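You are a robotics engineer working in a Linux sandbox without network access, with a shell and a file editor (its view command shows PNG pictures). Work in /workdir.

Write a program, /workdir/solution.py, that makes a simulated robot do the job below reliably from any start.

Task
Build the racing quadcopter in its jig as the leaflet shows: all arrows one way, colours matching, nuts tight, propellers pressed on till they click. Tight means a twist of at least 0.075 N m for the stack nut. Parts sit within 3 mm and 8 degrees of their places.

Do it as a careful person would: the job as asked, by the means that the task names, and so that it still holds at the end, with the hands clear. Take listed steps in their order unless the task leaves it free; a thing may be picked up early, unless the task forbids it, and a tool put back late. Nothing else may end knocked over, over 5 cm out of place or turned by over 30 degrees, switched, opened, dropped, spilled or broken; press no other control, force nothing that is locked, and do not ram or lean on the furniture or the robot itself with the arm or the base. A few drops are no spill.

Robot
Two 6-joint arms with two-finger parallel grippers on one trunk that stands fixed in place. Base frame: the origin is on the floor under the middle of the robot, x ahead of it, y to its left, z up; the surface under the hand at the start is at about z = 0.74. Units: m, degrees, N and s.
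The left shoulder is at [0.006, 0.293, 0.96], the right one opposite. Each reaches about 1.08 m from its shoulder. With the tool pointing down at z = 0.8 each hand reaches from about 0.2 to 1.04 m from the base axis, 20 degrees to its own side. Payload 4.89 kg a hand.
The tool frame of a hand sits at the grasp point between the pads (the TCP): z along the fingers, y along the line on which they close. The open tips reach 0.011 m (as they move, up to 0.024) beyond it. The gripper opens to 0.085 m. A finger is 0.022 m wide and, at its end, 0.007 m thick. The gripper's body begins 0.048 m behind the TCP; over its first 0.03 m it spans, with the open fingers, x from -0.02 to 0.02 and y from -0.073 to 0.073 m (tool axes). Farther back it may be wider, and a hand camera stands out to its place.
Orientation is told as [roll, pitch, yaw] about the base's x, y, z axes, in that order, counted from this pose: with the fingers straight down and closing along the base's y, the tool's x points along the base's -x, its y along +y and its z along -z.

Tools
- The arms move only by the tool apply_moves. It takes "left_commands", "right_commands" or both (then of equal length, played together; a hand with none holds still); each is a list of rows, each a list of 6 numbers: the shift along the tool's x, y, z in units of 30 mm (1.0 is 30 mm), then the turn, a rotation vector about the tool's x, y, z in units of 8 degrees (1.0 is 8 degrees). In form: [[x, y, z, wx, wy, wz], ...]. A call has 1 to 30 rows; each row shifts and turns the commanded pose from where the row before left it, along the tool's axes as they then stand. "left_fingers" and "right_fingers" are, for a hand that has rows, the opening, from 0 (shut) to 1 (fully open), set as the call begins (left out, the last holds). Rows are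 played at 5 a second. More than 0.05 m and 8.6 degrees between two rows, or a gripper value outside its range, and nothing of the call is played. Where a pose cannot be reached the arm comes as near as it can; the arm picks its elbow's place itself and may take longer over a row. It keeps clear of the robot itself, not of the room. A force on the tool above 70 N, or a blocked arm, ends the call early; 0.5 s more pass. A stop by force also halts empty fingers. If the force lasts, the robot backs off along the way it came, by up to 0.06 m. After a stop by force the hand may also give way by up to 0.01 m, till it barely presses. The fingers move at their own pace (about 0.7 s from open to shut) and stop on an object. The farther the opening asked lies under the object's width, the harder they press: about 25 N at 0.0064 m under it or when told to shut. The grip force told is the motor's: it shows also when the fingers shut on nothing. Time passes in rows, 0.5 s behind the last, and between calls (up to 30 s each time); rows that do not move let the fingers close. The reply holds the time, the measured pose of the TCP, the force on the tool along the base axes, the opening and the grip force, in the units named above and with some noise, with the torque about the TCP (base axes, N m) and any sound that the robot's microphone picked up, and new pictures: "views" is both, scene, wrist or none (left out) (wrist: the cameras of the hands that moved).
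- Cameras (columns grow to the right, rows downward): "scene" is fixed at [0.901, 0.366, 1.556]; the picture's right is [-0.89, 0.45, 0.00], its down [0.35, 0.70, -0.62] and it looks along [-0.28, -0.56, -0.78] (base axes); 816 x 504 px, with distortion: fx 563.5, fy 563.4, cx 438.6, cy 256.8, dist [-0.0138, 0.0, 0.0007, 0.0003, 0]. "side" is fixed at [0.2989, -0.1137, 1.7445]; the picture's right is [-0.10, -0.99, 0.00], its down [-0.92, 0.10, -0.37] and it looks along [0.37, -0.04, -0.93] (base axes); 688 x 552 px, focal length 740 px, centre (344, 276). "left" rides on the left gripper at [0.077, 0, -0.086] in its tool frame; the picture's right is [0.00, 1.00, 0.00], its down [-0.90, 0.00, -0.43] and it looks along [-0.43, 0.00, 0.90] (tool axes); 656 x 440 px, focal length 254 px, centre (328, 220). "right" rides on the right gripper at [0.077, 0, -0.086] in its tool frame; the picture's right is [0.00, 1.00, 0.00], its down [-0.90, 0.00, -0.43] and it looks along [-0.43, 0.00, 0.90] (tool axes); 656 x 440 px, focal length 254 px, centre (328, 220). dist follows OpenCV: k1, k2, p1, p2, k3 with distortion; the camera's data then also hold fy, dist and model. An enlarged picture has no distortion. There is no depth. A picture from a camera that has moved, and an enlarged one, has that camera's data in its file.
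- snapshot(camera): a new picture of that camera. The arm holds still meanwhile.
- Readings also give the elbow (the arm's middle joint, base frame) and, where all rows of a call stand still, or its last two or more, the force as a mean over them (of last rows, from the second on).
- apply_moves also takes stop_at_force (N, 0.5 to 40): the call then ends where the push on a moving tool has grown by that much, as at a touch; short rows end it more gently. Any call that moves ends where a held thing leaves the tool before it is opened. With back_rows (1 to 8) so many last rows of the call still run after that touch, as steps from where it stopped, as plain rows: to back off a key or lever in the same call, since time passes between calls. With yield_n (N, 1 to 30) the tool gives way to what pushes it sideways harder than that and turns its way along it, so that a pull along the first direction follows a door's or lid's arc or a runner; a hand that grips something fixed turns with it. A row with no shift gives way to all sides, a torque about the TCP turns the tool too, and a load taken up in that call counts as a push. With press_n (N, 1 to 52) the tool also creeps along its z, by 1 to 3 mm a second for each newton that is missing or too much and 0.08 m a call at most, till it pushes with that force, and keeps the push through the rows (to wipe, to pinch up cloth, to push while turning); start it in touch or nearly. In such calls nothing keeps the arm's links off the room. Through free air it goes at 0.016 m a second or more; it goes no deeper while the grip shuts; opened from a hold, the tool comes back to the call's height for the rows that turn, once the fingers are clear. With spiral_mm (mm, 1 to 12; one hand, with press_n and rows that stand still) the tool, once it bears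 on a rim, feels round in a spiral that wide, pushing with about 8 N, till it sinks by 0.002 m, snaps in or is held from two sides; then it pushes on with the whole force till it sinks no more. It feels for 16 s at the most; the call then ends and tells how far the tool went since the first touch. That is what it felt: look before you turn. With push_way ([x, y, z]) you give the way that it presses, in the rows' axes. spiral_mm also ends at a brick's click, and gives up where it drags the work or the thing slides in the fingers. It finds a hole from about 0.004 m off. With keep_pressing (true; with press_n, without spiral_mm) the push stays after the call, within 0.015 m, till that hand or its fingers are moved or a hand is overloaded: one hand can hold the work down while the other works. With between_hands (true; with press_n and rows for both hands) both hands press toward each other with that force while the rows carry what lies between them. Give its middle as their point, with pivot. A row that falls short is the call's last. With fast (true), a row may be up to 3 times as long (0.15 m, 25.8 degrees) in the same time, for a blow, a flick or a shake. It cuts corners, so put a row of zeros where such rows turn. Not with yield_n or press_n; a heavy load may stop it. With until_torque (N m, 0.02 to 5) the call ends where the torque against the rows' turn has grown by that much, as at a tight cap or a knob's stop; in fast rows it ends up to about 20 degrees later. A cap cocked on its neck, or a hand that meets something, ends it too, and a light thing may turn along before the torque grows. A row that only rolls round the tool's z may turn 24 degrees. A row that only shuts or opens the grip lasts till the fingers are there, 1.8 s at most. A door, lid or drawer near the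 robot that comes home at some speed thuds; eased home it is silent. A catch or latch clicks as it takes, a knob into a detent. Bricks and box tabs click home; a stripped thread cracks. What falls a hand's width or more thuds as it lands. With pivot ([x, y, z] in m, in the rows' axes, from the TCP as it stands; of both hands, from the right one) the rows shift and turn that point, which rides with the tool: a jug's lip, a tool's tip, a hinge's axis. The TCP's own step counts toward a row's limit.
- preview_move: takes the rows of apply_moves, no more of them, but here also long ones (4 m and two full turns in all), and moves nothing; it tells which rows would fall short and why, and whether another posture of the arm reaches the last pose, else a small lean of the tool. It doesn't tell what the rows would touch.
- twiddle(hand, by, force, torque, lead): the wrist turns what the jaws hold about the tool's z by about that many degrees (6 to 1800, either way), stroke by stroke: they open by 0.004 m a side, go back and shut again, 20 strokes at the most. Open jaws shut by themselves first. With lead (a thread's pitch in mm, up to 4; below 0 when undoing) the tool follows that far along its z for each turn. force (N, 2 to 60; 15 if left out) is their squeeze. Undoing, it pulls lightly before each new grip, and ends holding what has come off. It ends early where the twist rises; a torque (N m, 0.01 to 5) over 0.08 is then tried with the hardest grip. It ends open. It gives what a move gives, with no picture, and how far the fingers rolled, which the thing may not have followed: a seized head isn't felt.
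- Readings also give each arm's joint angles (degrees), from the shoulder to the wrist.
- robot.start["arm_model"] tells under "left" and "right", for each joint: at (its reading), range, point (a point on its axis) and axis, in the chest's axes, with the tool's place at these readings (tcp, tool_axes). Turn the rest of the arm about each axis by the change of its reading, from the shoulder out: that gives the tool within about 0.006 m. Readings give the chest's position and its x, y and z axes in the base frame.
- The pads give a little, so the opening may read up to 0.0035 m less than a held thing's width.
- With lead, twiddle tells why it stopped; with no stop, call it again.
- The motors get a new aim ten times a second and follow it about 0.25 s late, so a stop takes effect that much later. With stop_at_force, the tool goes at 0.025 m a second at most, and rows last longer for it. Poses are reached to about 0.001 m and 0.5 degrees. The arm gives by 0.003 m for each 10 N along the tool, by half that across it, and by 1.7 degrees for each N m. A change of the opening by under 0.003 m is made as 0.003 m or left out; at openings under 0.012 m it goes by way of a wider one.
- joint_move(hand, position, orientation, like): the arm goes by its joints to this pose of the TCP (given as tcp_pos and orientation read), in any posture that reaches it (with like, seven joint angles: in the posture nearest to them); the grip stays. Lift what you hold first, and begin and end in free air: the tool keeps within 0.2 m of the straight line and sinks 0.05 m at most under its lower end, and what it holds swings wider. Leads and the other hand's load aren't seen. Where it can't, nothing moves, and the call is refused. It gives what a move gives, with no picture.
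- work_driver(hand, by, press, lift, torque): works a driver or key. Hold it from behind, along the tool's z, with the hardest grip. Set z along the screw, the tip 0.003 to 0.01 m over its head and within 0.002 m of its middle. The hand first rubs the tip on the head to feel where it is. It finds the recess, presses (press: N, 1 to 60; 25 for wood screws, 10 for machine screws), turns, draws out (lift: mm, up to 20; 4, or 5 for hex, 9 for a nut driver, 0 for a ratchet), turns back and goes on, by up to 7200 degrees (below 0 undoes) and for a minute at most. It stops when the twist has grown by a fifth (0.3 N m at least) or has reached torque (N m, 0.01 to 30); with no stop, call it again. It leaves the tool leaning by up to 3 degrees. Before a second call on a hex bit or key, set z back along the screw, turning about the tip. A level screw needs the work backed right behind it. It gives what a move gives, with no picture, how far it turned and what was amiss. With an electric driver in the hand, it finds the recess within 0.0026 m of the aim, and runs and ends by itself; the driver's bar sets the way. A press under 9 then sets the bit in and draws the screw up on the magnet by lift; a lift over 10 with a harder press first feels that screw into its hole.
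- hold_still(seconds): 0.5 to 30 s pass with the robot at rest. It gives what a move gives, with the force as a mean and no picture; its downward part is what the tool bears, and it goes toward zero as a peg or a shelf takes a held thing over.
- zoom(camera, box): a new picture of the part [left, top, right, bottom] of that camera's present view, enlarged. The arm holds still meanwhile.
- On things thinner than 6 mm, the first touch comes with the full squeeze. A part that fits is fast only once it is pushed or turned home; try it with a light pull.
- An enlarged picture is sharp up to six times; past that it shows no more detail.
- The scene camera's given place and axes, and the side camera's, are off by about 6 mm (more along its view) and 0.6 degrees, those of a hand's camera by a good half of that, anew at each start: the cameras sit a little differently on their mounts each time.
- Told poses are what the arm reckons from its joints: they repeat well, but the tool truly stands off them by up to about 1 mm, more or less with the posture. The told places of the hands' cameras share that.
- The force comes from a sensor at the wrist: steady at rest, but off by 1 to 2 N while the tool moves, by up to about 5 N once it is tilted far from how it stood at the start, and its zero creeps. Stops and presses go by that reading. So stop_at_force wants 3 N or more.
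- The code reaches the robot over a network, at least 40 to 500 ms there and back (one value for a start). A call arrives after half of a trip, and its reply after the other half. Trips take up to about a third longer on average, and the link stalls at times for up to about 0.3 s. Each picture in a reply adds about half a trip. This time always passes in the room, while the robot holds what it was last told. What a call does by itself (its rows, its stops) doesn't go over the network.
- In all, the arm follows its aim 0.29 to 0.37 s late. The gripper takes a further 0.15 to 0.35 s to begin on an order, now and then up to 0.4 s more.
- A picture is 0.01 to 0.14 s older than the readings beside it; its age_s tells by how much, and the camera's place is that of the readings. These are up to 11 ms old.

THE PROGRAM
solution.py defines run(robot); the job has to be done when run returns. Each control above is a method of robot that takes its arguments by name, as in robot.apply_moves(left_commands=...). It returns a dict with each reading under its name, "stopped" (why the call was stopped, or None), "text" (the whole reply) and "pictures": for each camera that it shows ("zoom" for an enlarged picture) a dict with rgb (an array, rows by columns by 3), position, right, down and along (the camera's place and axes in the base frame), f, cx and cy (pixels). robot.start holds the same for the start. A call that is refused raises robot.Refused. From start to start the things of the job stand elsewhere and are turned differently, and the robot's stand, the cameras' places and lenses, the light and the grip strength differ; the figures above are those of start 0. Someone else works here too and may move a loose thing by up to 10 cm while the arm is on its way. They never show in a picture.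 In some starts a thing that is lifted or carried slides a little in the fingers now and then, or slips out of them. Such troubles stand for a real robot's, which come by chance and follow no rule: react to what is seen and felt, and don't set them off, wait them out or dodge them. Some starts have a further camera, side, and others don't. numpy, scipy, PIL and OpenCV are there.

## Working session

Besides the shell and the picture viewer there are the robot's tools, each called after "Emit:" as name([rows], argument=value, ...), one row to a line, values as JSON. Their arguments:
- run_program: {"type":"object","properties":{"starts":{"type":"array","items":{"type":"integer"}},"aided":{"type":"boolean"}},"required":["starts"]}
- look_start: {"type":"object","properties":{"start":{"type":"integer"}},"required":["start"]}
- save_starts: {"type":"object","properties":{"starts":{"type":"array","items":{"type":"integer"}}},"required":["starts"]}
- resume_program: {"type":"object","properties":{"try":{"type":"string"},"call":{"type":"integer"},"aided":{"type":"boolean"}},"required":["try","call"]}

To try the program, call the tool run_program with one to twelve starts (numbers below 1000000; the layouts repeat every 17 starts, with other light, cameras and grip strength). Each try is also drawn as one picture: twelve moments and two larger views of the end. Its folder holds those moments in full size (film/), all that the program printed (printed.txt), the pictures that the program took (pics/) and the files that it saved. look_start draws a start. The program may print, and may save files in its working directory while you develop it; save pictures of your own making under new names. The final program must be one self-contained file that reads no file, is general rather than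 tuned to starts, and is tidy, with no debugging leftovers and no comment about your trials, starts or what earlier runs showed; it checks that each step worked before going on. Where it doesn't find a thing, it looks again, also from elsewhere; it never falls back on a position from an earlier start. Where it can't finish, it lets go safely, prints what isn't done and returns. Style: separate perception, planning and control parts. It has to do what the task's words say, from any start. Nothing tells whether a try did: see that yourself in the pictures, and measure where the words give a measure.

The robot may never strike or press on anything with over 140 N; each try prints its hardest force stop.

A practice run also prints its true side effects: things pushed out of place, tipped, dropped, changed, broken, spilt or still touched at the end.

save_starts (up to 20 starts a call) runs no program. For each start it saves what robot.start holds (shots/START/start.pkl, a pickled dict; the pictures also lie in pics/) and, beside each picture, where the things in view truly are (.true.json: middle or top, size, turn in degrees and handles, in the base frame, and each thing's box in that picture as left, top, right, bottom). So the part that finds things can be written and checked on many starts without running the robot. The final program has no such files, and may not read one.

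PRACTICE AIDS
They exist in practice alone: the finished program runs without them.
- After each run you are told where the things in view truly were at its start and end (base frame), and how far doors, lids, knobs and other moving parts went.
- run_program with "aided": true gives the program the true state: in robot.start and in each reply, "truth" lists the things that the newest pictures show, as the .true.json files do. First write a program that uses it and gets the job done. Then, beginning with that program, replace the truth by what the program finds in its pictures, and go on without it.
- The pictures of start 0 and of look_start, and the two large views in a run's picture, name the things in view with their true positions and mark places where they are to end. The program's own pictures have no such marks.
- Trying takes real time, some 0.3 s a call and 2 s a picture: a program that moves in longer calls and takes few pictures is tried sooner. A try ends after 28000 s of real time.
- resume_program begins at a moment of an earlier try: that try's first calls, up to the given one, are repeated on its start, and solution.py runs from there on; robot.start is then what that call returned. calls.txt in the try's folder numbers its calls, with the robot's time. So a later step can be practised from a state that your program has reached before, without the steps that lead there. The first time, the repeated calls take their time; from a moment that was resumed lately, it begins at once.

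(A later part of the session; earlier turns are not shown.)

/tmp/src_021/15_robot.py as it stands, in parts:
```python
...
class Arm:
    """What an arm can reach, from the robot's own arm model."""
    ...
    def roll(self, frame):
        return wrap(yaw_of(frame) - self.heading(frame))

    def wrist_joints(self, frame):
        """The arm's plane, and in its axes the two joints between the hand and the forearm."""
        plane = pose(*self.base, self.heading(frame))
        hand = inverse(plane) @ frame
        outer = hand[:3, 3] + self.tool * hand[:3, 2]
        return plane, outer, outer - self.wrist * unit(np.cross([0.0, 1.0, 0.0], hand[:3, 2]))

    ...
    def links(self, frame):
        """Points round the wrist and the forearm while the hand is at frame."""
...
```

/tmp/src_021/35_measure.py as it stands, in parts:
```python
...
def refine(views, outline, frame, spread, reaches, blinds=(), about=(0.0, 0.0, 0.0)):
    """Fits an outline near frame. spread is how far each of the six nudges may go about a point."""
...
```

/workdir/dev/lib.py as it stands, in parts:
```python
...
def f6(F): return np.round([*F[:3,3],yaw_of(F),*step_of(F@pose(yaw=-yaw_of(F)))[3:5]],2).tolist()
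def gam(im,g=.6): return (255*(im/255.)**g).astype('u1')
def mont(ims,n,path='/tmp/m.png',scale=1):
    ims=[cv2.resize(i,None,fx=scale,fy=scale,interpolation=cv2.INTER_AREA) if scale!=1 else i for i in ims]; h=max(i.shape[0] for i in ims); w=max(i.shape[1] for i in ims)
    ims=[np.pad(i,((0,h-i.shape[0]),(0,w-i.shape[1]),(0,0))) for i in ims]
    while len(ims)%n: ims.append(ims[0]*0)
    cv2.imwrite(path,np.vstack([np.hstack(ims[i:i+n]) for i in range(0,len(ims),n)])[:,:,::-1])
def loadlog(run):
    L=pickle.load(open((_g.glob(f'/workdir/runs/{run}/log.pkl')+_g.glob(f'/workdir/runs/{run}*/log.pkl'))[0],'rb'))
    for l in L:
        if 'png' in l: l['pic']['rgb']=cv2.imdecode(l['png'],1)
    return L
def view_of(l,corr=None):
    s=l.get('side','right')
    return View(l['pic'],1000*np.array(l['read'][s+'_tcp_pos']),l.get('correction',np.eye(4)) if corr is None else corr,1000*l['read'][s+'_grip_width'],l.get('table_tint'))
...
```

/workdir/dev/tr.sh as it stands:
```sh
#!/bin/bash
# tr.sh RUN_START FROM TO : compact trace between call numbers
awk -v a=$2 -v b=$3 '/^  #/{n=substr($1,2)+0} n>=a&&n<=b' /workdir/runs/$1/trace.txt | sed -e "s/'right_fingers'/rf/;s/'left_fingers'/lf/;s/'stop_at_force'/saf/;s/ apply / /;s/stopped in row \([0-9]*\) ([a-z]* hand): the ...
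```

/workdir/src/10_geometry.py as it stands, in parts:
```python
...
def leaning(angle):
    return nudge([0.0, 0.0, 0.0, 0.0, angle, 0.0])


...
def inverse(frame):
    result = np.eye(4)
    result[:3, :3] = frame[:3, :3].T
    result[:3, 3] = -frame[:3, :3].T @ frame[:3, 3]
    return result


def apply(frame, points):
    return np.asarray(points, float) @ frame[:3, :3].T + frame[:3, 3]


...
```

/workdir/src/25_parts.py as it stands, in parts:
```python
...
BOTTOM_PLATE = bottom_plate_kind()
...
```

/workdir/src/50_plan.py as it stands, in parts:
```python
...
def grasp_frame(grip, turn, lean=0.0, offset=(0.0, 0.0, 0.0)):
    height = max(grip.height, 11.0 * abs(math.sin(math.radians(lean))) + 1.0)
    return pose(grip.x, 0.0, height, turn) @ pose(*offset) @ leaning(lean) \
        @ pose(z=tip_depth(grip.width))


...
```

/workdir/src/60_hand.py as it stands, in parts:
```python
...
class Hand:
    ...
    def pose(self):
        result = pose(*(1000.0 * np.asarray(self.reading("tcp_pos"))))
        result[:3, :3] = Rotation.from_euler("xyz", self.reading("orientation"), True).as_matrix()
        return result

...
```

```bash
cd /workdir; cat dev/x_pile.py dev/x_ids.py; ls runs/022_start11 runs/022_start11/film
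```

```text
_CASES=[]
def _case(self,kind,frame,first,ref=None):
    _CASES.append(dict(kind=kind.name,frame=frame,pics=list(range(first,len(_LOG))),ref=ref,room=_room(self.room))); _pk.dump(_CASES,open('cases.pkl','wb'))
def _flip(self):
    global slant
    s0=slant; slant=lambda f:180-s0(f)
    R=Rescuer(self.scout); self.scout.use(self.hand)
    for kind in (NUT,SLEEVE,SPEED_CONTROLLER,TOP_PLATE,FLIGHT_CONTROLLER,PROPELLER['red'],NUT,MOTOR_ARM['red'],PROPELLER['blue'],NUT,BOTTOM_PLATE):
        for t in sorted([t for t in self.room.things if t.kind is kind and t.merit>.8],key=lambda t:apart(t.frame,pose(550,-250))):
            self.room.things.remove(t); p=plan_pinch(self.room,self.hand.arm,t,[]); h=p and plan_setting(self.room,self.hand.arm,t,p)
            if h is not None and s0(h@inverse(p.frame))>55: break
            self.room.things.append(t)
        else: note('NOPLAN',kind.name); continue
        for turn in range(2):
            note('FLIP',kind.name,f'{f6(t.frame@p.frame)} {f6(h)} {s0(h@inverse(p.frame)):.0f}')
            try:
                if not R.pinch(t,p): note('MISSED',kind.name); break
                R.set_down(h,p.opening)
            except Slip: note('SLIP',kind.name)
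            k=len(_LOG); self.scout.watch(t.middle,45. if kind in(NUT,SLEEVE) else 115.); _case(self,kind,t.frame,k)
            if kind is not NUT or turn or sum(c['kind']==NUT.name for c in _CASES)==1: break
            m=apply(t.frame,[0,0,6.5]); z=t.frame[:3,2]; yaw=math.degrees(math.atan2(z[1],z[0]))
            t.frame=pose(m[0]+2*math.cos(math.radians(yaw)),m[1]+2*math.sin(math.radians(yaw)),self.room.table+7.85,yaw)@leaning(90)@pose(z=-6.5)
            p=plan_pinch(self.room,self.hand.arm,t,[]); h=p and plan_setting(self.room,self.hand.arm,t,p)
            if h is None: break
        self.scout.look_around(self.hand,t.middle)
        for o in self.room.things:
            if o.kind is kind and np.linalg.norm((o.middle-t.middle)[:2])<70 and not o.fixed: note('SEEN AS UPRIGHT',kind.name,f'{o.merit:.2f}'); o.merit=0
def _pile(self,stage):
    rng=np.random.default_rng(stage)
    for i in range(stage): self.fill(i)
    J=self.scout.jig.frame
    k=len(_LOG); self.scout.watch(J[:3,3],125.); ref=list(range(k,len(_LOG)))
    for i in [*range(stage,20)][:15]:
        seat=self.seats[i]; place=J@pose(z=JIG_BED)@(self.seats[seat.carrier].frame if seat.carrier else np.eye(4))@seat.frame
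        for t in [t for t in self.room.things if t.kind is seat.kind and not t.fixed and t.merit>.76]:
            g=plan_fitting(self.room,self.hand.arm,t,t.frame,place)
            if g: break
        else: continue
        try:
            if not self.take(self.hand,t,g.frame): continue
            goal=raised(place@pose(yaw=g.turn)@inverse(self.hand.load.frame),seat.entry+34)
            goal=pose(*rng.normal(0,22,2))@goal
            self.hand.travel(goal@pose(x=0,y=0)); t.frame=self.hand.pose@self.hand.load.frame; self.hand.load=None
            self.hand.move(*[pose(*rng.normal(0,4,2))@goal for _ in range(4)],opening=85)
        except Slip: note('SLIP',t.kind.name)
        self.hand.move(raised(self.hand.aim,60))
        k=len(_LOG); self.scout.watch(J[:3,3],125.); _case(self,t.kind,t.frame,k,ref); ref=list(range(k,len(_LOG)))
def _build(self):
    n=_which(self.link.robot); note('START',n)
    self.scout.begin()
    if n in (14,15): _flip(self)
    else: _pile(self,{1:1,3:5,11:10,13:12}[n])
Builder.build=_build
_IDS={0: [0.4774, -0.3831, 0.9943], 1: [0.6541, -0.4077, 1.0904], 2: [0.5792, -0.449, 1.0364], 3: [0.614, -0.4501, 1.0369], 4: [0.6581, -0.3545, 1.0523], 5: [0.5467, -0.5671, 1.0921], 6: [0.5151, -0.2978, 1.0568], 7: [0.4941, -0.4601, 1.0104], 8: [0.6018, -0.4776, 1.0802], 9: [0.4334, -0.4561, 1.0408], 10: [0.5052, -0.4659, 1.0091], 11: [0.4401, -0.4011, 1.0338], 12: [0.4327, -0.4318, 1.0623], 13: [0.5203, -0.4539, 1.0146], 14: [0.537, -0.5021, 0.9871], 15: [0.54, -0.3765, 1.012], 16: [0.6141, -0.4799, 1.0707]}
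def _which(robot): return min(_IDS,key=lambda n:np.linalg.norm(np.subtract(_IDS[n],robot.start['right_tcp_pos'])))
def _room(r): return dict(things=[(t.kind.name,t.frame.copy(),t.merit,t.tint,t.fixed) for t in r.things],tall=r.tall.copy(),strange=r.strange.copy(),seen=r.seen.copy(),walls=list(r.walls),lain=list(r.lain),table=r.table)
runs/022_start11:
calls.txt
film
film.png
log.pkl
pics
printed.txt
solution.py
trace.txt

runs/022_start11/film:
00_0s.png
01_15s.png
02_39s.png
03_53s.png
04_65s.png
05_76s.png
06_100s.png
07_114s.png
08_130s.png
09_155s.png
10_183s.png
11_197s.png
```

```bash
cd /workdir; dev/tr.sh 022_start11 74 92 200
```

```text
  #74 pic34 left f=548.3
  #75 t=145.1 l 5 {lf: 1.0} p=[400.1,419.4,1100.3] o=[-0.2,0.1,0.3] F=[-0.4,-0.4,-0.2] w=85.1
  #76 t=150.2 r 20 {rf: 0.341} p=[893.7,-219.3,828.2] o=[0.0,0.0,-96.0] F=[0.1,-0.5,0.3] w=28.7
  #77 pic35 right f=509.7
CONFIRM bottom plate [-1.24,0.24,0.03,-0.81,0.0,0.0] share 0.88
  #78 t=152.3 r 2  p=[893.9,-215.7,795.6] o=[0.0,0.0,-97.1] F=[0.3,-0.9,0.8] w=28.7
  #79 t=154.6 r 6 {saf: 5.0} p=[893.2,-216.8,773.3] o=[0.0,0.0,-97.1] F=[0.3,-0.9,0.6] w=28.7
  #80 t=156.8 r 4 {rf: 0.0} p=[893.2,-216.7,773.2] o=[0.0,0.1,-97.1] F=[0.6,-0.7,0.5] w=21.3
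  #81 pic36 right f=402.8
HELD bottom plate [-0.08,-0.27,-0.01,-0.07,0.0,0.0] share 0.90
  #82 t=159.3 r 2  p=[893.3,-216.8,809.5] o=[0.0,0.0,-97.1] F=[0.7,-0.6,-1.4] w=21.3
  #83 t=162.0 r 8  p=[707.2,-321.2,815.0] o=[1.1,0.0,-104.5] F=[9.1,-1.4,-0.1] w=23.1
  #84 pic37 right f=409.3
HELD bottom plate [-0.37,-1.44,0.48,1.37,-0.12,0.41] share 0.23
TARGET jig [-0.21,0.11,0.05,-0.01,0.0,0.0] share 0.90
  #85 t=164.1 r 2  p=[705.6,-321.7,807.5] o=[0.5,0.2,-102.8] F=[5.5,-6.5,8.4] w=24.1
  #86 t=165.6 r 2  p=[706.3,-318.4,802.1] o=[-0.9,0.2,-102.4] F=[6.6,-2.6,6.4] w=20.6
  #87 t=167.0 r 2  p=[704.9,-319.8,802.5] o=[0.0,-0.2,-102.9] F=[5.8,-0.5,2.5] w=20.6
  #88 t=168.5 r 2  p=[705.0,-320.0,802.4] o=[-0.3,-0.2,-103.1] F=[4.5,-1.0,1.4] w=20.6
  #89 t=170.0 r 3 {saf: 8.0} p=[705.0,-320.1,802.4] o=[-0.4,-0.3,-103.2] F=[1.9,-0.4,1.9] w=20.6 TOUCH3
DEPTH bottom plate [0.24,-0.99,7.76,-0.1,-0.4,-0.4]
  #90 t=171.5 r 2  p=[704.6,-319.3,814.1] o=[-0.5,0.3,-102.6] F=[0.8,-0.9,-0.8] w=20.6
  #91 pic38 right f=417.8
HELD bottom plate [0.33,0.66,-2.95,-0.98,0.88,-0.02] share 0.41
TARGET jig [0.24,-0.19,0.06,-0.0,0.0,0.0] share 0.94
  #92 t=173.8 r 2  p=[705.9,-319.5,803.7] o=[0.1,0.2,-103.0] F=[1.4,-0.9,0.3] w=20.6
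```

```bash
cd /workdir; cat > /tmp/a.py <<'E'
exec(open('/workdir/dev/lib.py').read())
L=loadlog('022_start11')
mont([gam(L[i]['pic']['rgb'],.7) for i in (35,36,37,38)],2)
E
python3 /tmp/a.py; dev/tr.sh 021_start11 70 92 200 | head -30
```

```text
  #70 pic32 left f=538.7
  #71 t=130.3 l 6 {lf: 1.0} p=[662.8,319.8,1062.5] o=[0.3,9.0,0.1] F=[-0.3,0.0,-0.4] w=85.1
  #72 pic33 left f=546.7
  #73 t=133.4 l 7 {lf: 1.0} p=[461.7,320.4,1062.6] o=[0.3,9.0,0.1] F=[-0.2,0.2,-0.1] w=85.1
  #74 pic34 left f=547.4
  #75 t=145.1 l 5 {lf: 1.0} p=[399.8,419.5,1100.3] o=[-0.1,0.0,0.0] F=[-0.3,0.1,0.0] w=85.1
  #76 t=150.4 r 20 {rf: 0.341} p=[892.5,-217.1,827.1] o=[-0.1,-0.1,-96.3] F=[1.6,-0.9,0.6] w=28.7
  #77 pic35 right f=508.8
CONFIRM bottom plate [-1.34,-0.18,0.0,-0.03,0.0,0.0] share 0.91
  #78 t=152.5 r 2  p=[892.4,-215.7,795.3] o=[-0.1,-0.1,-96.2] F=[0.8,-1.0,1.0] w=28.7
  #79 t=154.7 r 6 {saf: 5.0} p=[892.6,-216.1,772.7] o=[-0.1,-0.1,-96.2] F=[0.7,-0.1,0.9] w=28.7
  #80 t=157.2 r 4 {rf: 0.0} p=[892.6,-216.1,772.7] o=[-0.1,-0.1,-96.2] F=[0.8,-0.4,1.5] w=21.3
  #81 pic36 right f=400.3
HELD bottom plate [0.87,-0.01,0.04,-0.34,0.0,-0.0] share 0.90
  #82 t=159.3 r 2  p=[892.7,-215.9,808.6] o=[-0.1,-0.1,-96.2] F=[0.4,-0.5,-1.3] w=21.3
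  #83 t=162.0 r 8  p=[706.0,-319.3,813.6] o=[0.2,0.1,-102.2] F=[1.2,-0.6,0.0] w=21.3
  #84 pic37 right f=414.4
HELD bottom plate [0.01,0.02,0.14,0.14,0.16,0.17] share 0.94
TARGET jig [0.39,-0.33,-0.04,0.0,0.0,0.0] share 1.00
  #85 t=164.1 r 2  p=[705.2,-319.5,802.5] o=[-0.2,-0.3,-102.2] F=[0.6,-0.6,0.5] w=21.3
  #86 t=165.6 r 2  p=[705.4,-319.6,802.7] o=[-0.2,-0.3,-102.2] F=[0.5,-1.1,-0.2] w=21.3
  #87 t=167.0 r 2  p=[706.0,-320.1,803.2] o=[-0.2,-0.3,-102.2] F=[0.2,-0.2,-0.1] w=21.3
  #88 t=168.9 r 4 {saf: 8.0} p=[706.5,-319.9,794.5] o=[-0.1,-0.2,-102.1] F=[-0.5,-1.2,6.1] w=21.3
DEPTH bottom plate [-0.01,0.51,0.5,0.06,0.16,0.07]
  #89 t=171.6 r 4 {rf: 0.318} p=[706.5,-319.9,794.5] o=[-0.1,-0.2,-102.1] F=[0.4,-0.9,0.0] w=27.3
  #90 t=173.5 r 4  p=[706.8,-319.8,846.0] o=[-0.4,-0.5,-102.1] F=[0.2,-1.3,0.3] w=27.3
  #91 pic38 right f=541.6
SEAT bottom plate [0.15,0.42,0.4,0.04,0.01,-0.52] share 0.88
  #92 t=179.2 r 20 {rf: 0.424} p=[608.6,56.4,828.8] o=[0.1,0.1,53.8] F=[0.8,-1.1,0.5] w=36.0
```

View /tmp/m.png

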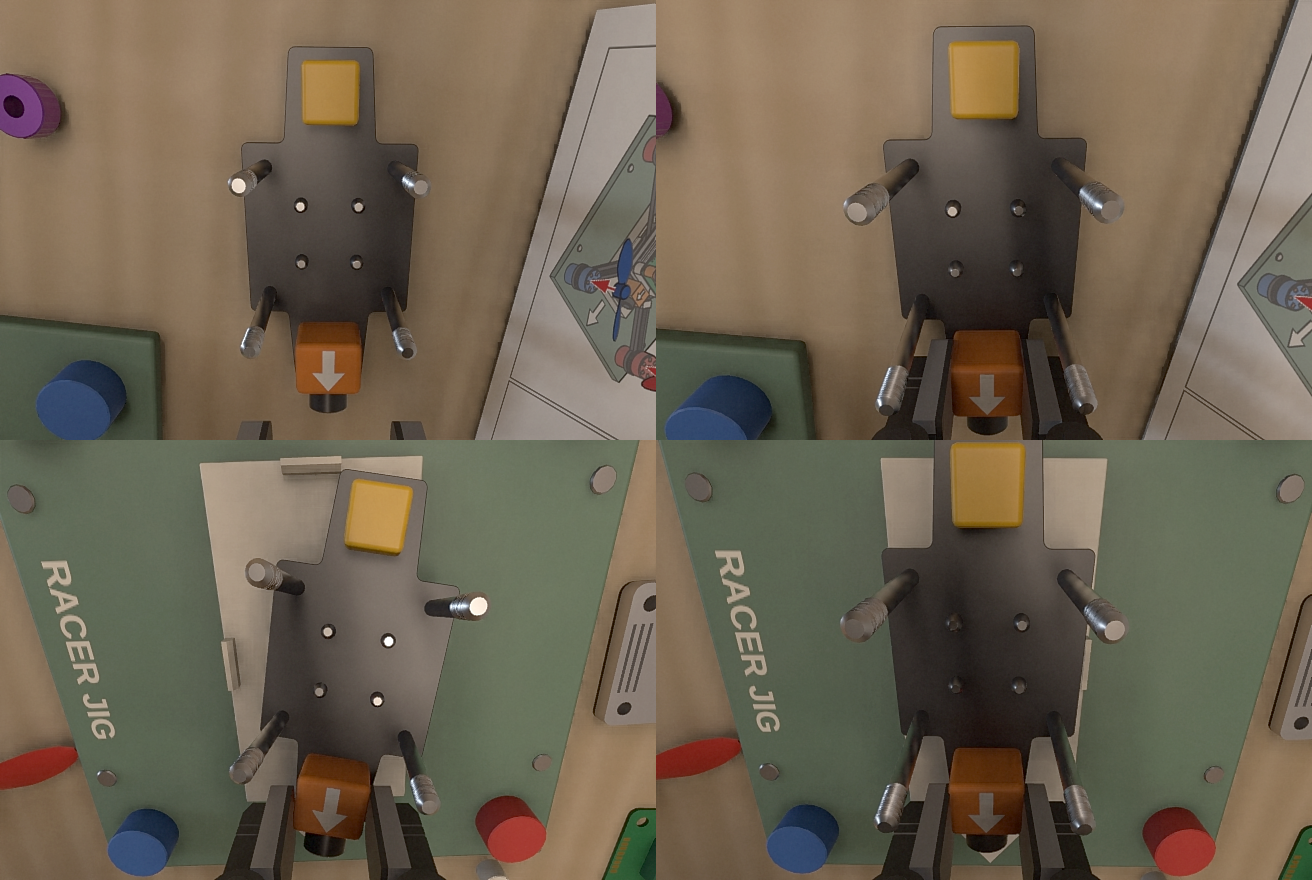

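```bash
cd /workdir; cat > /tmp/a.py <<'E'
exec(open('/workdir/dev/lib.py').read())
L=loadlog('022_start11')
k=BOTTOM_PLATE; g=grasp_frame(k.grip,0)
for i in (37,38,39):
    v=view_of(L[i]); res=[]
    for pitch in range(-30,31,6):
      for yaw in (-8,0,8):
        F=v.hand@pose(z=-15)@leaning(pitch)@pose(yaw=yaw)@pose(z=15)@inverse(g)
        fit=refine([v],k.outline,F,[4,2,4,4,4,4],(6,5,4,3,2,1.2,.8,.5,.4),about=(39,0,16))
        res.append((fit.share,pitch,yaw,f6(inverse(g)@np.eye(4)@g@inverse(v.hand@inverse(g))@fit.frame)))
    print(i,max(res,key=lambda r:r[0]))
E
python3 /tmp/a.py; grep -n "leant\|block\|FLIP\|MISSED\|NOPLAN" runs/022_start15/trace.txt runs/022_start14/trace.txt | cut -c1-330 | head -40; cat runs/022_start15/printed.txt | tail -5; ls runs/022_start15/film
```

```text
37 (0.4823091247672253, -18, -8, [2.06, 6.72, -11.3, -9.37, 2.58, -12.65])
38 (0.8199233716475096, -6, 0, [-6.4, 0.51, -2.18, -0.35, 1.37, 3.09])
39 (0.8908045977011494, -6, 0, [-6.77, 0.39, -3.42, -0.61, 0.76, 3.62])
runs/022_start15/trace.txt:81:FLIP stack nut [432.27, -228.46, 768.54, -150.0, -5.0, 8.66] [532.49, -32.74, 763.71, 55.8, -52.93, 35.98] 74
runs/022_start15/trace.txt:105:FLIP spacer sleeve [528.12, -126.12, 766.21, -180.0, 0.0, 0.0] [462.19, -4.26, 764.18, 32.57, -34.46, 53.93] 64
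runs/022_start15/trace.txt:127:FLIP speed controller [775.5, -483.85, 764.11, 126.2, 32.28, 23.62] [548.81, 131.44, 769.4, -116.33, 57.36, -28.39] 104
runs/022_start15/trace.txt:136:  #127 t=244.7 apply r 2  p=[549.0, 132.2, 799.5] o=[0.5, 63.8, -115.8] F=[1.7, 2.4, -1.2] w=54.1 g=34.7 the right forearm leant on something, up to 31 N stops so far: 1 stopped in row 2 (right hand): the arm was blocked (forearm on something outside); the commanded pose is now t
runs/022_start14/trace.txt:81:FLIP stack nut [425.05, -304.81, 768.84, -165.0, -2.59, 9.66] [470.9, -163.23, 764.0, 144.19, -37.45, -51.9] 74
runs/022_start14/trace.txt:105:FLIP spacer sleeve [618.03, -312.98, 766.51, -165.0, 0.0, 0.0] [607.86, -448.25, 764.36, -17.11, 18.83, 61.17] 64
runs/022_start14/trace.txt:127:FLIP speed controller [787.88, -221.76, 765.27, -3.56, -1.86, -29.94] [546.26, 7.15, 771.03, -124.87, 49.23, -34.3] 90
runs/022_start14/trace.txt:149:FLIP top plate [747.28, -420.3, 764.95, -18.47, -12.67, -37.94] [554.07, 1.43, 785.23, -99.87, 66.99, -11.66] 108
runs/022_start14/trace.txt:157:  #147 t=292.9 apply r 5 {'stop_at_force': 4.0} p=[555.0, 2.1, 789.2] o=[1.2, 68.1, -98.8] F=[0.9, -0.3, -1.9] w=54.0 g=24.8 the right forearm leant on something, up to 50 N hardest press of base, trunk or arm so far: 50 N stopped in row 5 (right hand): the force on the tool changed by as much as w
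runs/022_start14/trace.txt:158:  #148 t=295.2 apply r 4 {'right_fingers': 0.824} p=[554.7, 1.8, 788.9] o=[0.4, 68.1, -99.5] F=[0.7, -0.1, -1.9] w=69.9 g=0.1 the right forearm leant on something, up to 17 N hardest press of base, trunk or arm so far: 50 N
runs/022_start14/trace.txt:159:  #149 t=296.7 apply r 3  p=[546.7, -39.9, 804.5] o=[0.0, 68.1, -99.9] F=[0.5, -0.5, -2.7] w=69.9 g=0.0 the right forearm leant on something, up to 11 N hardest press of base, trunk or arm so far: 50 N
runs/022_start14/trace.txt:171:FLIP flight controller [773.82, -324.03, 769.98, -112.3, -27.76, 11.38] [716.04, -392.39, 772.13, 144.61, -34.75, -48.91] 90
runs/022_start14/trace.txt:180:  #169 t=342.4 apply r 5 {'stop_at_force': 4.0} p=[718.4, -396.0, 786.3] o=[-0.1, 60.3, 144.7] F=[-0.2, -2.4, -2.8] w=22.8 g=25.0 the right forearm leant on something, up to 80 N hardest press of base, trunk or arm so far: 79 N stops so far: 1 stopped in row 5 (right hand): the arm was blocked (for
runs/022_start14/trace.txt:194:NOPLAN red propeller None
runs/022_start14/trace.txt:195:FLIP stack nut [523.34, -83.33, 768.84, -180.0, -0.0, 10.0] [685.13, 190.69, 765.6, 164.61, -15.92, -57.85] 70
runs/022_start14/trace.txt:213:FLIP stack nut [707.3, 185.38, 768.3, 164.29, 0.0, 0.0] [688.68, 189.62, 765.81, 164.61, -15.92, -57.85] 150
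runs/022_start14/trace.txt:236:NOPLAN red motor arm None
runs/022_start14/trace.txt:237:FLIP blue propeller [595.92, -355.95, 768.39, -10.33, -7.17, -39.35] [615.11, -345.21, 793.37, 22.61, -27.68, 66.47] 112
runs/022_start14/trace.txt:260:FLIP stack nut [529.69, -459.33, 768.84, -180.0, -0.0, 10.0] [522.47, -341.98, 764.08, -161.05, 20.78, -60.53] 74
runs/022_start14/trace.txt:278:FLIP stack nut [546.84, -341.68, 768.67, -161.04, -3.25, 9.46] [524.45, -341.38, 764.48, -161.05, 20.78, -60.53] 164
runs/022_start14/trace.txt:285:MISSED stack nut None
runs/022_start14/trace.txt:291:NOPLAN bottom plate None
Not finished: the right arm was stopped on its way: stopped in row 2 (right hand): the arm was blocked (forearm on something outside); the commanded pose is now the measured one.
00_0s.png
01_19s.png
02_34s.png
03_52s.png
04_64s.png
05_88s.png
06_101s.png
07_131s.png
08_151s.png
09_183s.png
10_207s.png
11_251s.png
```

```bash
cd /workdir; cat > /tmp/a.py <<'E'
exec(open('/workdir/dev/lib.py').read())
S=pickle.load(open('shots/14/start.pkl','rb'))
m=S['arm_model']['right']
for k,v in m.items(): print(k,np.round(np.array(v,float),4).tolist())
arm=Arm(m,S['chest position']); print(vars(arm))
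for p,o in (([549.0, 132.2, 799.5],[0.5, 63.8, -115.8]),([555.0, 2.1, 789.2],[1.2, 68.1, -98.8]),([718.4, -396.0, 786.3],[-0.1, 60.3, 144.7]),([615.11, -345.21, 793.37],[0,72,22.6]),([522.47, -341.98, 764.08],[0,64,-161])):
    F=pose(*p); F[:3,:3]=Rotation.from_euler('xyz',o,True).as_matrix()
    pl,outer,inner=arm.wrist_joints(F)
    print(p,o,'outer',apply(pl,outer),'inner',apply(pl,inner),'fore',apply(pl,inner*[1,0,1]),'minz',arm.links(F)[:,2].min(),'roll',arm.roll(F))
E
python3 /tmp/a.py; grep -n "apply_moves\|#" runs/022_start14/calls.txt | sed -n 165,171p | cut -c1-200
```

```text
at [-25.91, 0.66, 0.0, 112.77, 113.49, 89.92, -25.95]
range [[-170.0, 170.0], [-95.0, 112.0], [0.0, 0.0], [2.0, 164.0], [-66.0, 273.0], [-170.0, 170.0], [-175.0, 175.0]]
point [[0.06, -0.42, 0.0], [0.1203, -0.2959, 0.0], [0.1203, -0.2959, 0.0], [0.0675, -0.4159, 0.425], [0.391, -0.573, 0.2691], [0.4465, -0.4588, 0.2691], [0.5366, -0.5024, 0.1692]]
axis [[0.0, 0.0, 1.0], [0.4369, 0.8995, 0.0], [0.0, 0.0, 0.0], [0.4369, 0.8995, 0.0], [-0.4369, -0.8995, 0.0], [-0.8995, 0.4369, -0.001], [0.0015, 0.0008, -1.0]]
slides [0.0, 0.0, 0.0, 0.0, 0.0, 0.0, 0.0]
tcp [0.5368, -0.5023, 0.0271]
tool_axes [[-1.0, -0.0008, -0.0015], [-0.0008, 1.0, 0.0008], [0.0015, 0.0008, -1.0]]
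{'base': array([  60.1, -420. ,  960. ]), 'offset': 134.10774, 'upper': 425.02864462374066, 'fore': 391.9661584110267, 'wrist': 99.9973963168306, 'tool': 242.09757224916365}
[549.0, 132.2, 799.5] [0.5, 63.8, -115.8] outer [452.56 -62.44 906.38] inner [406.58 -86.59 820.93] fore [ 468.93 -205.32  820.93] minz 772.9287088557857 roll -143.81554275998252
[555.0, 2.1, 789.2] [1.2, 68.1, -98.8] outer [ 515.63 -219.06  879.48] inner [ 437.59 -230.27  817.98] fore [ 456.66 -363.02  817.98] minz 769.9753673457004 roll -107.78794199398432
[718.4, -396.0, 786.3] [-0.1, 60.3, 144.7] outer [ 546.53 -274.83  906.25] inner [ 488.68 -276.14  824.69] fore [ 491.72 -410.21  824.69] minz 776.6906587790152 roll 143.45880298997804
[615.11, -345.21, 793.37] [0, 72, 22.6] outer [ 827.68 -256.73  868.18] inner [ 794.94 -257.97  962.66] fore [ 800.02 -391.98  962.66] minz 794.8127190999916 roll 20.43114357611006
[522.47, -341.98, 764.08] [0, 64, -161] outer [ 316.73 -412.82  870.21] inner [ 265.08 -383.13  789.89] fore [ 198.25 -499.4   789.89] minz 741.8949015929863 roll -131.11074400114677
234:234 479.4 s apply_moves
236:236 482.5 s apply_moves
238:238 485.3 s apply_moves
240:240 487.5 s apply_moves
242:242 495.1 s apply_moves
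243:243 496.4 s apply_moves
244:244 498.3 s apply_moves
```

View /workdir/runs/022_start15/film/11_251s.png

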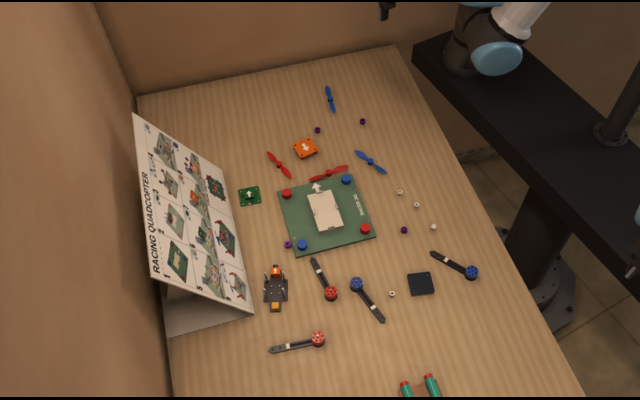

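```bash
cd /workdir; cat > /tmp/a.py <<'E'
exec(open('/workdir/dev/lib.py').read())
ims=[]
for run in ('022_start14','022_start15'):
    L=loadlog(run); C=pickle.load(open(f'runs/{run}/cases.pkl','rb'))
    for c in C:
        print(run,c['kind'],c['pics'],f6(c['frame']))
        for i in c['pics'][:3]:
            im=gam(L[i]['pic']['rgb'],.7); ims.append(im[20:420,128:528])
mont(ims,6,scale=.6)
E
python3 /tmp/a.py
```

```text
022_start14 stack nut [35, 36, 37] [490.35, -177.62, 746.55, -50.5, -43.17, -59.86]
022_start14 spacer sleeve [40, 41, 42] [587.89, -442.44, 746.21, 147.86, 18.87, 61.37]
022_start14 speed controller [45, 46, 47] [560.36, 27.13, 768.85, -34.4, 74.02, -50.66]
022_start14 top plate [50, 51, 52] [559.89, 31.73, 775.01, 170.87, 106.56, -18.19]
022_start14 flight controller [55, 56, 57] [742.81, -413.01, 782.6, 144.6, -52.18, -73.7]
022_start14 stack nut [60, 61, 62] [708.85, 184.94, 746.78, -15.66, -18.96, -67.38]
022_start14 stack nut [63, 64, 65] [704.59, 185.54, 757.41, 165.73, -38.46, -145.3]
022_start14 blue propeller [68, 69, 70] [588.57, -356.06, 796.63, -157.73, -43.29, 103.51]
022_start14 stack nut [73, 74, 75] [544.86, -342.35, 786.15, 17.61, 22.36, -65.1]
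022_start15 stack nut [35, 36, 37] [518.48, -53.16, 747.0, -154.13, -61.34, 41.21]
022_start15 spacer sleeve [40, 41, 42] [444.78, -14.57, 746.11, -147.56, -33.99, 53.99]
```

View /tmp/m.png

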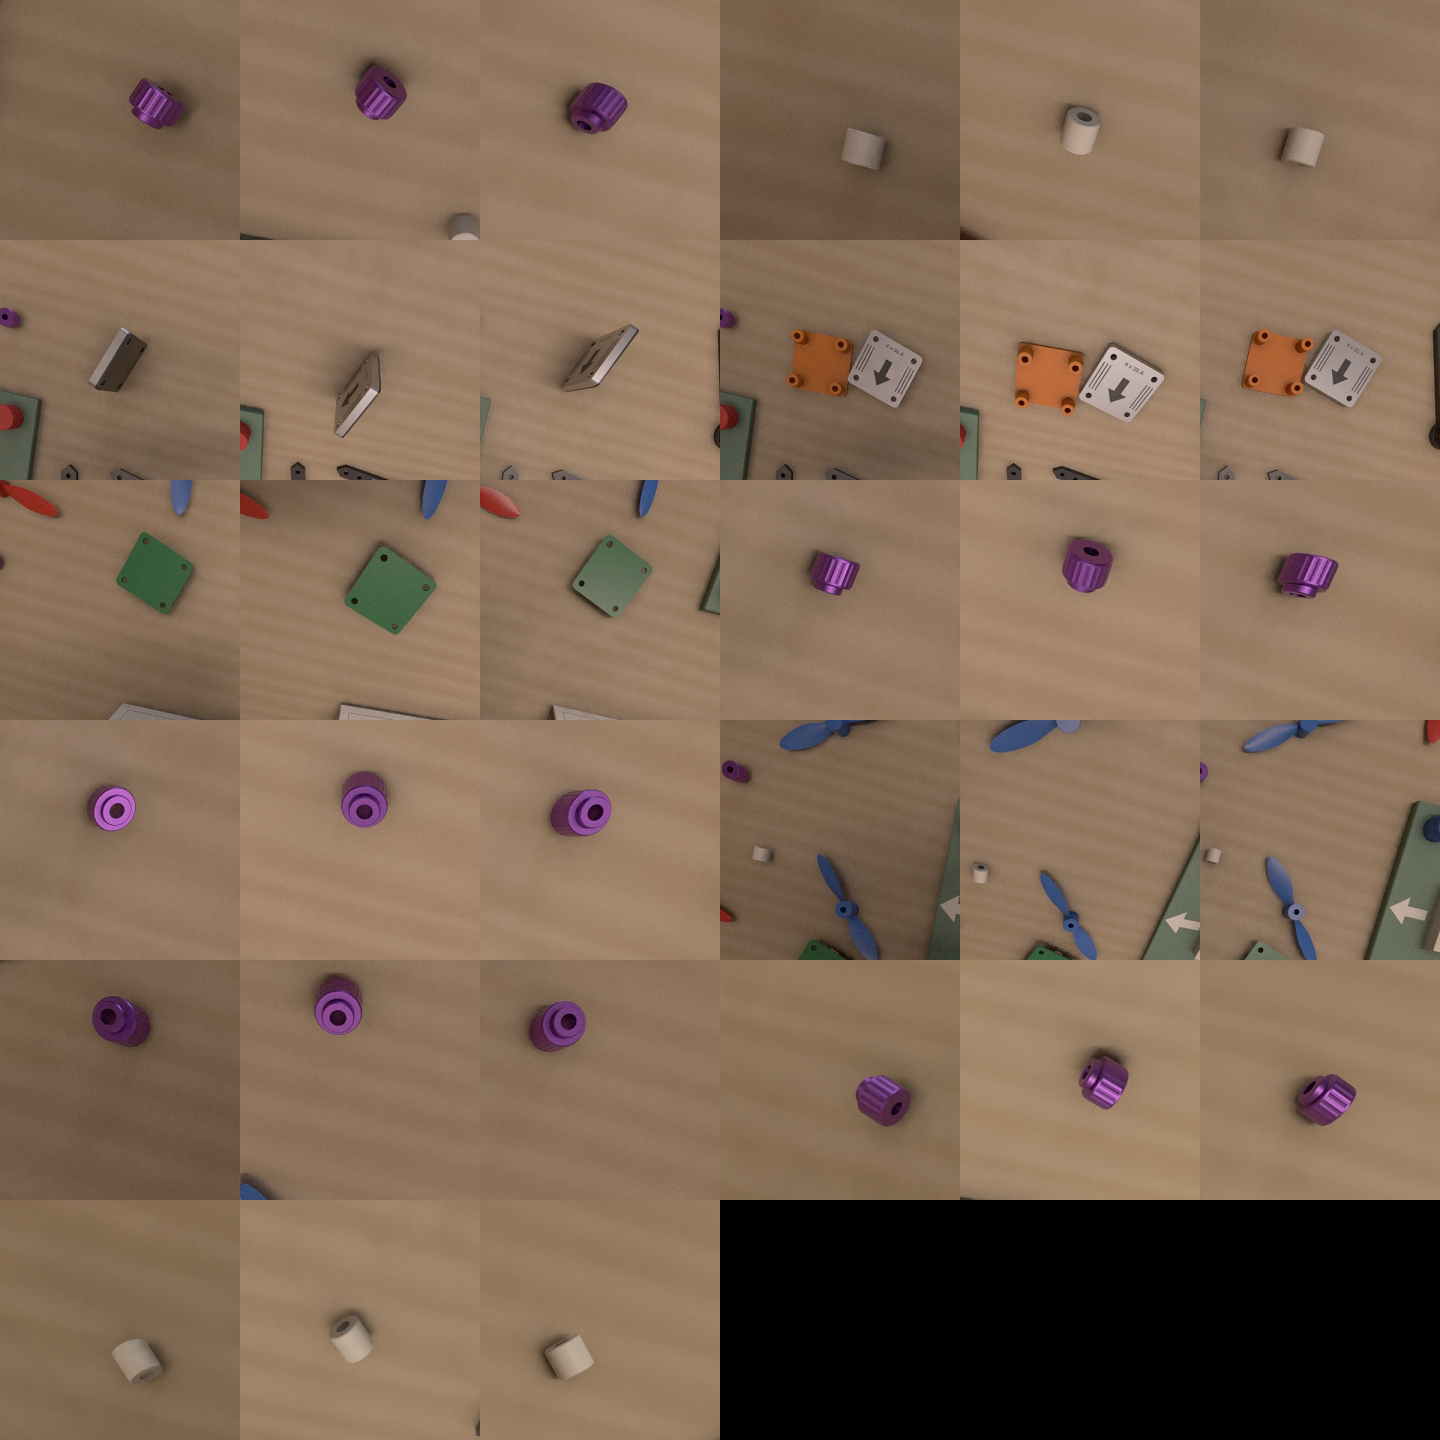

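```bash
cd /workdir; cat > /tmp/a.py <<'E'
exec(open('/workdir/dev/lib.py').read())
ims=[]
for run in ('022_start1','022_start3'):
    L=loadlog(run); C=pickle.load(open(f'runs/{run}/cases.pkl','rb'))
    for n,c in enumerate(C):
        print(run[4:],n,c['kind'],c['pics'],end='; ')
        i=c['pics'][1]
        im=gam(L[i]['pic']['rgb'],.7)[20:420,108:548].copy(); cv2.putText(im,f"{run[9:]}.{n} {c['kind']}",(5,25),0,.8,(255,255,0),2); ims.append(im)
mont(ims,6,scale=.6)
E
python3 /tmp/a.py
```

```text
start1 0 red motor arm [44, 45, 46]; start1 1 blue motor arm [49, 50, 51]; start1 2 spacer sleeve [54, 55, 56]; start1 3 spacer sleeve [59, 60, 61]; start1 4 spacer sleeve [64, 65, 66]; start1 5 spacer sleeve [69, 70, 71]; start1 6 flight controller [74, 75, 76]; start1 7 top plate [79, 80, 81]; start1 8 stack nut [84, 85, 86]; start1 9 stack nut [89, 90, 91]; start1 10 stack nut [94, 95, 96]; start3 0 spacer sleeve [64, 65, 66]; start3 1 spacer sleeve [69, 70, 71]; start3 2 spacer sleeve [74, 75, 76]; start3 3 spacer sleeve [79, 80, 81]; start3 4 flight controller [84, 85, 86]; start3 5 top plate [89, 90, 91]; start3 6 stack nut [94, 95, 96]; start3 7 stack nut [99, 100, 101]; start3 8 stack nut [104, 105, 106]; start3 9 red propeller [109, 110, 111]; start3 10 blue propeller [114, 115, 116]; start3 11 blue propeller [119, 120, 121]; 
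```

View /tmp/m.png

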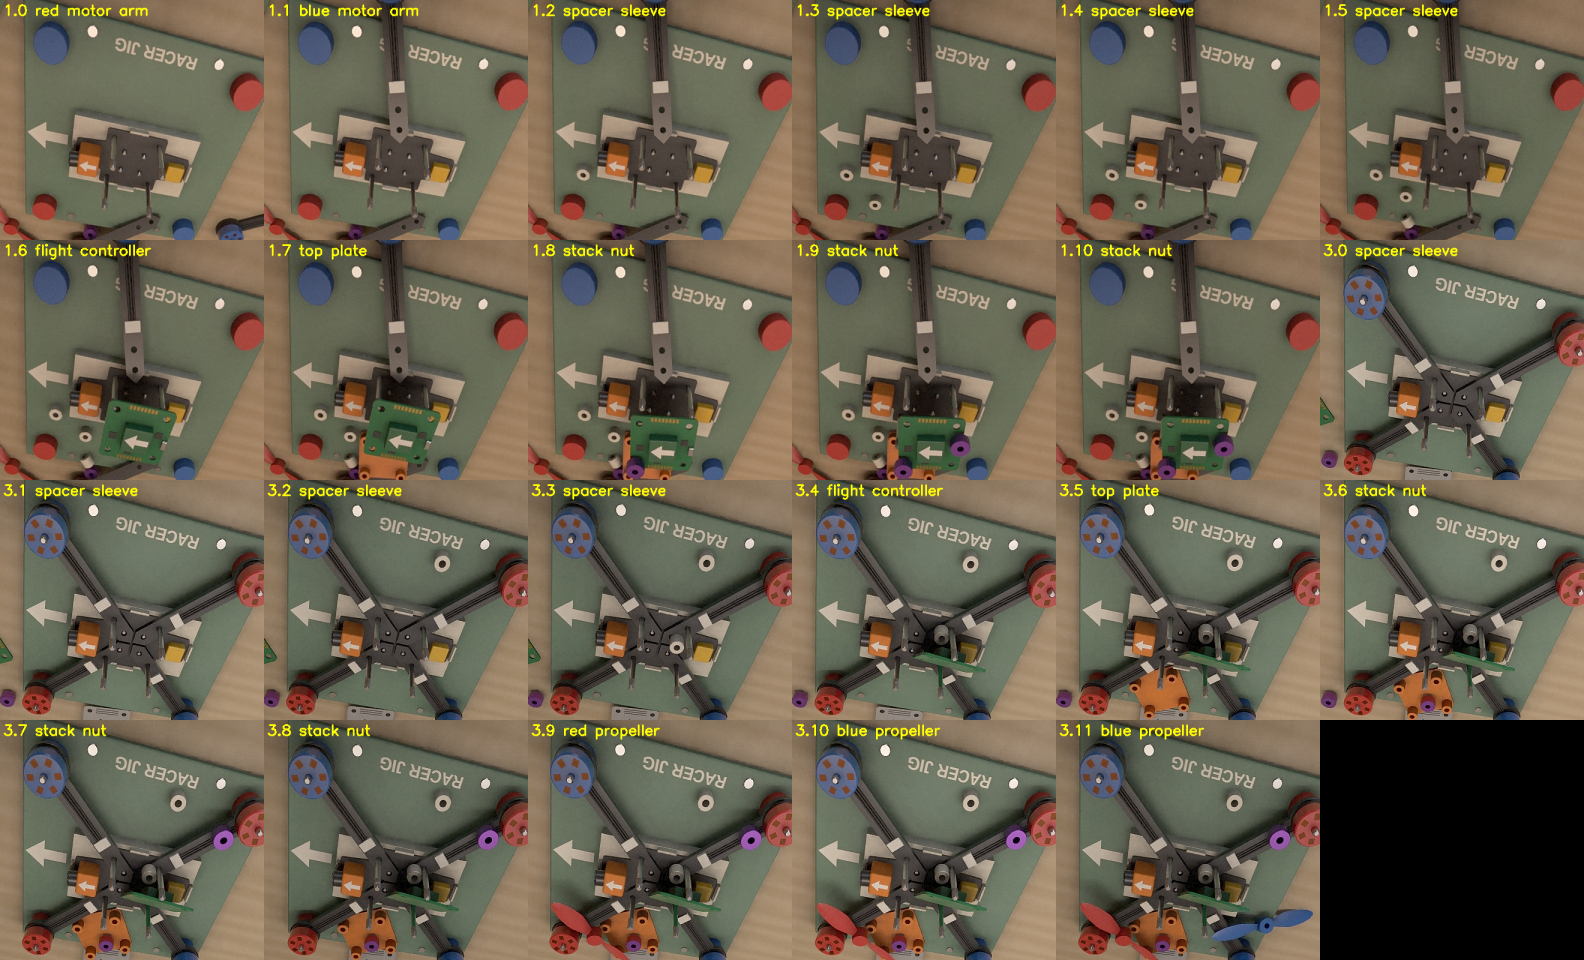

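```bash
cd /workdir; for d in runs/0[012]*; do [ -f $d/trace.txt ] && { n=$(grep -c "left the tool" $d/trace.txt); c=$(grep -c "^CONFIRM" $d/trace.txt); echo "$d slips=$n confirms=$c"; } ; done 2>/dev/null | grep -v "slips=0 confirms=0"; grep -B3 "left the tool" runs/02*/trace.txt runs/019*/trace.txt | grep -v pic | sed -e 's/runs.//;s/.trace.txt//;s/, /,/g' | cut -c1-230 | head -60
```

```text
runs/006_start0 slips=1 confirms=0
runs/007_start0 slips=1 confirms=0
runs/008_start0 slips=1 confirms=0
runs/012_start0 slips=1 confirms=0
runs/021_start11 slips=0 confirms=23
runs/021_start2 slips=2 confirms=27
runs/021_start3 slips=0 confirms=25
runs/021_start7 slips=1 confirms=7
runs/022_start1 slips=0 confirms=12
runs/022_start11 slips=0 confirms=1
runs/022_start13 slips=1 confirms=12
runs/022_start3 slips=0 confirms=19
021_start2-HELD blue motor arm [-0.26,-0.29,0.02,0.27,0.0,0.0] share 0.98 [0.04,0.05,0.04,0.0,0.0,0.04]
021_start2-  #128 t=193.0 apply r 2  p=[723.2,120.2,807.9] o=[0.2,0.2,34.9] F=[0.1,-0.5,-0.7] w=28.1 g=40.4
021_start2:  #129 t=196.4 apply r 24  p=[634.7,-87.9,823.8] o=[0.3,0.0,-70.9] F=[-0.3,-0.6,0.8] w=0.0 g=33.3 stopped in row 15 (right hand): the held thing left the tool; the commanded pose is now the measured one
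--
021_start2-HELD flight controller [-0.2,-0.02,0.03,-0.08,0.0,-0.0] share 1.00 [0.03,0.04,0.05,0.0,0.0,0.09]
021_start2-  #309 t=481.7 apply r 3  p=[776.5,-334.4,823.8] o=[0.1,0.3,15.3] F=[0.1,-0.2,0.0] w=22.7 g=40.7
021_start2:  #310 t=484.0 apply r 7  p=[664.3,-180.8,855.4] o=[-0.2,0.2,-13.7] F=[0.7,-0.2,-0.3] w=0.0 g=32.8 stopped in row 7 (right hand): the held thing left the tool; the commanded pose is now the measured one
--
021_start7-HELD speed controller [-0.04,-0.36,-0.03,0.41,-0.0,0.0] share 1.00 [0.04,0.02,0.04,0.0,0.0,0.05]
021_start7-  #170 t=273.0 apply r 2  p=[746.0,-77.6,797.6] o=[0.0,0.2,-15.8] F=[0.3,-0.4,-0.7] w=54.0 g=32.9
021_start7:  #171 t=276.3 apply r 13  p=[714.7,-230.8,849.8] o=[-0.3,-0.1,78.0] F=[-0.2,0.6,-0.4] w=12.2 g=2.4 stopped in row 13 (right hand): the held thing left the tool; the commanded pose is now the measured one
--
022_start13-HELD bottom plate [0.2,-0.27,-0.02,0.14,-0.0,0.0] share 0.87 [0.03,0.04,0.04,0.0,0.0,0.05]
022_start13-  #82 t=134.7 apply r 2  p=[843.9,-144.4,808.9] o=[0.1,-0.3,-98.3] F=[0.2,0.5,-0.7] w=20.7 g=29.6
022_start13:  #83 t=136.3 apply r 7  p=[715.2,-195.2,809.5] o=[0.4,0.3,-101.5] F=[0.4,0.1,-0.1] w=0.0 g=23.7 stopped in row 5 (right hand): the held thing left the tool; the commanded pose is now the measured one
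```

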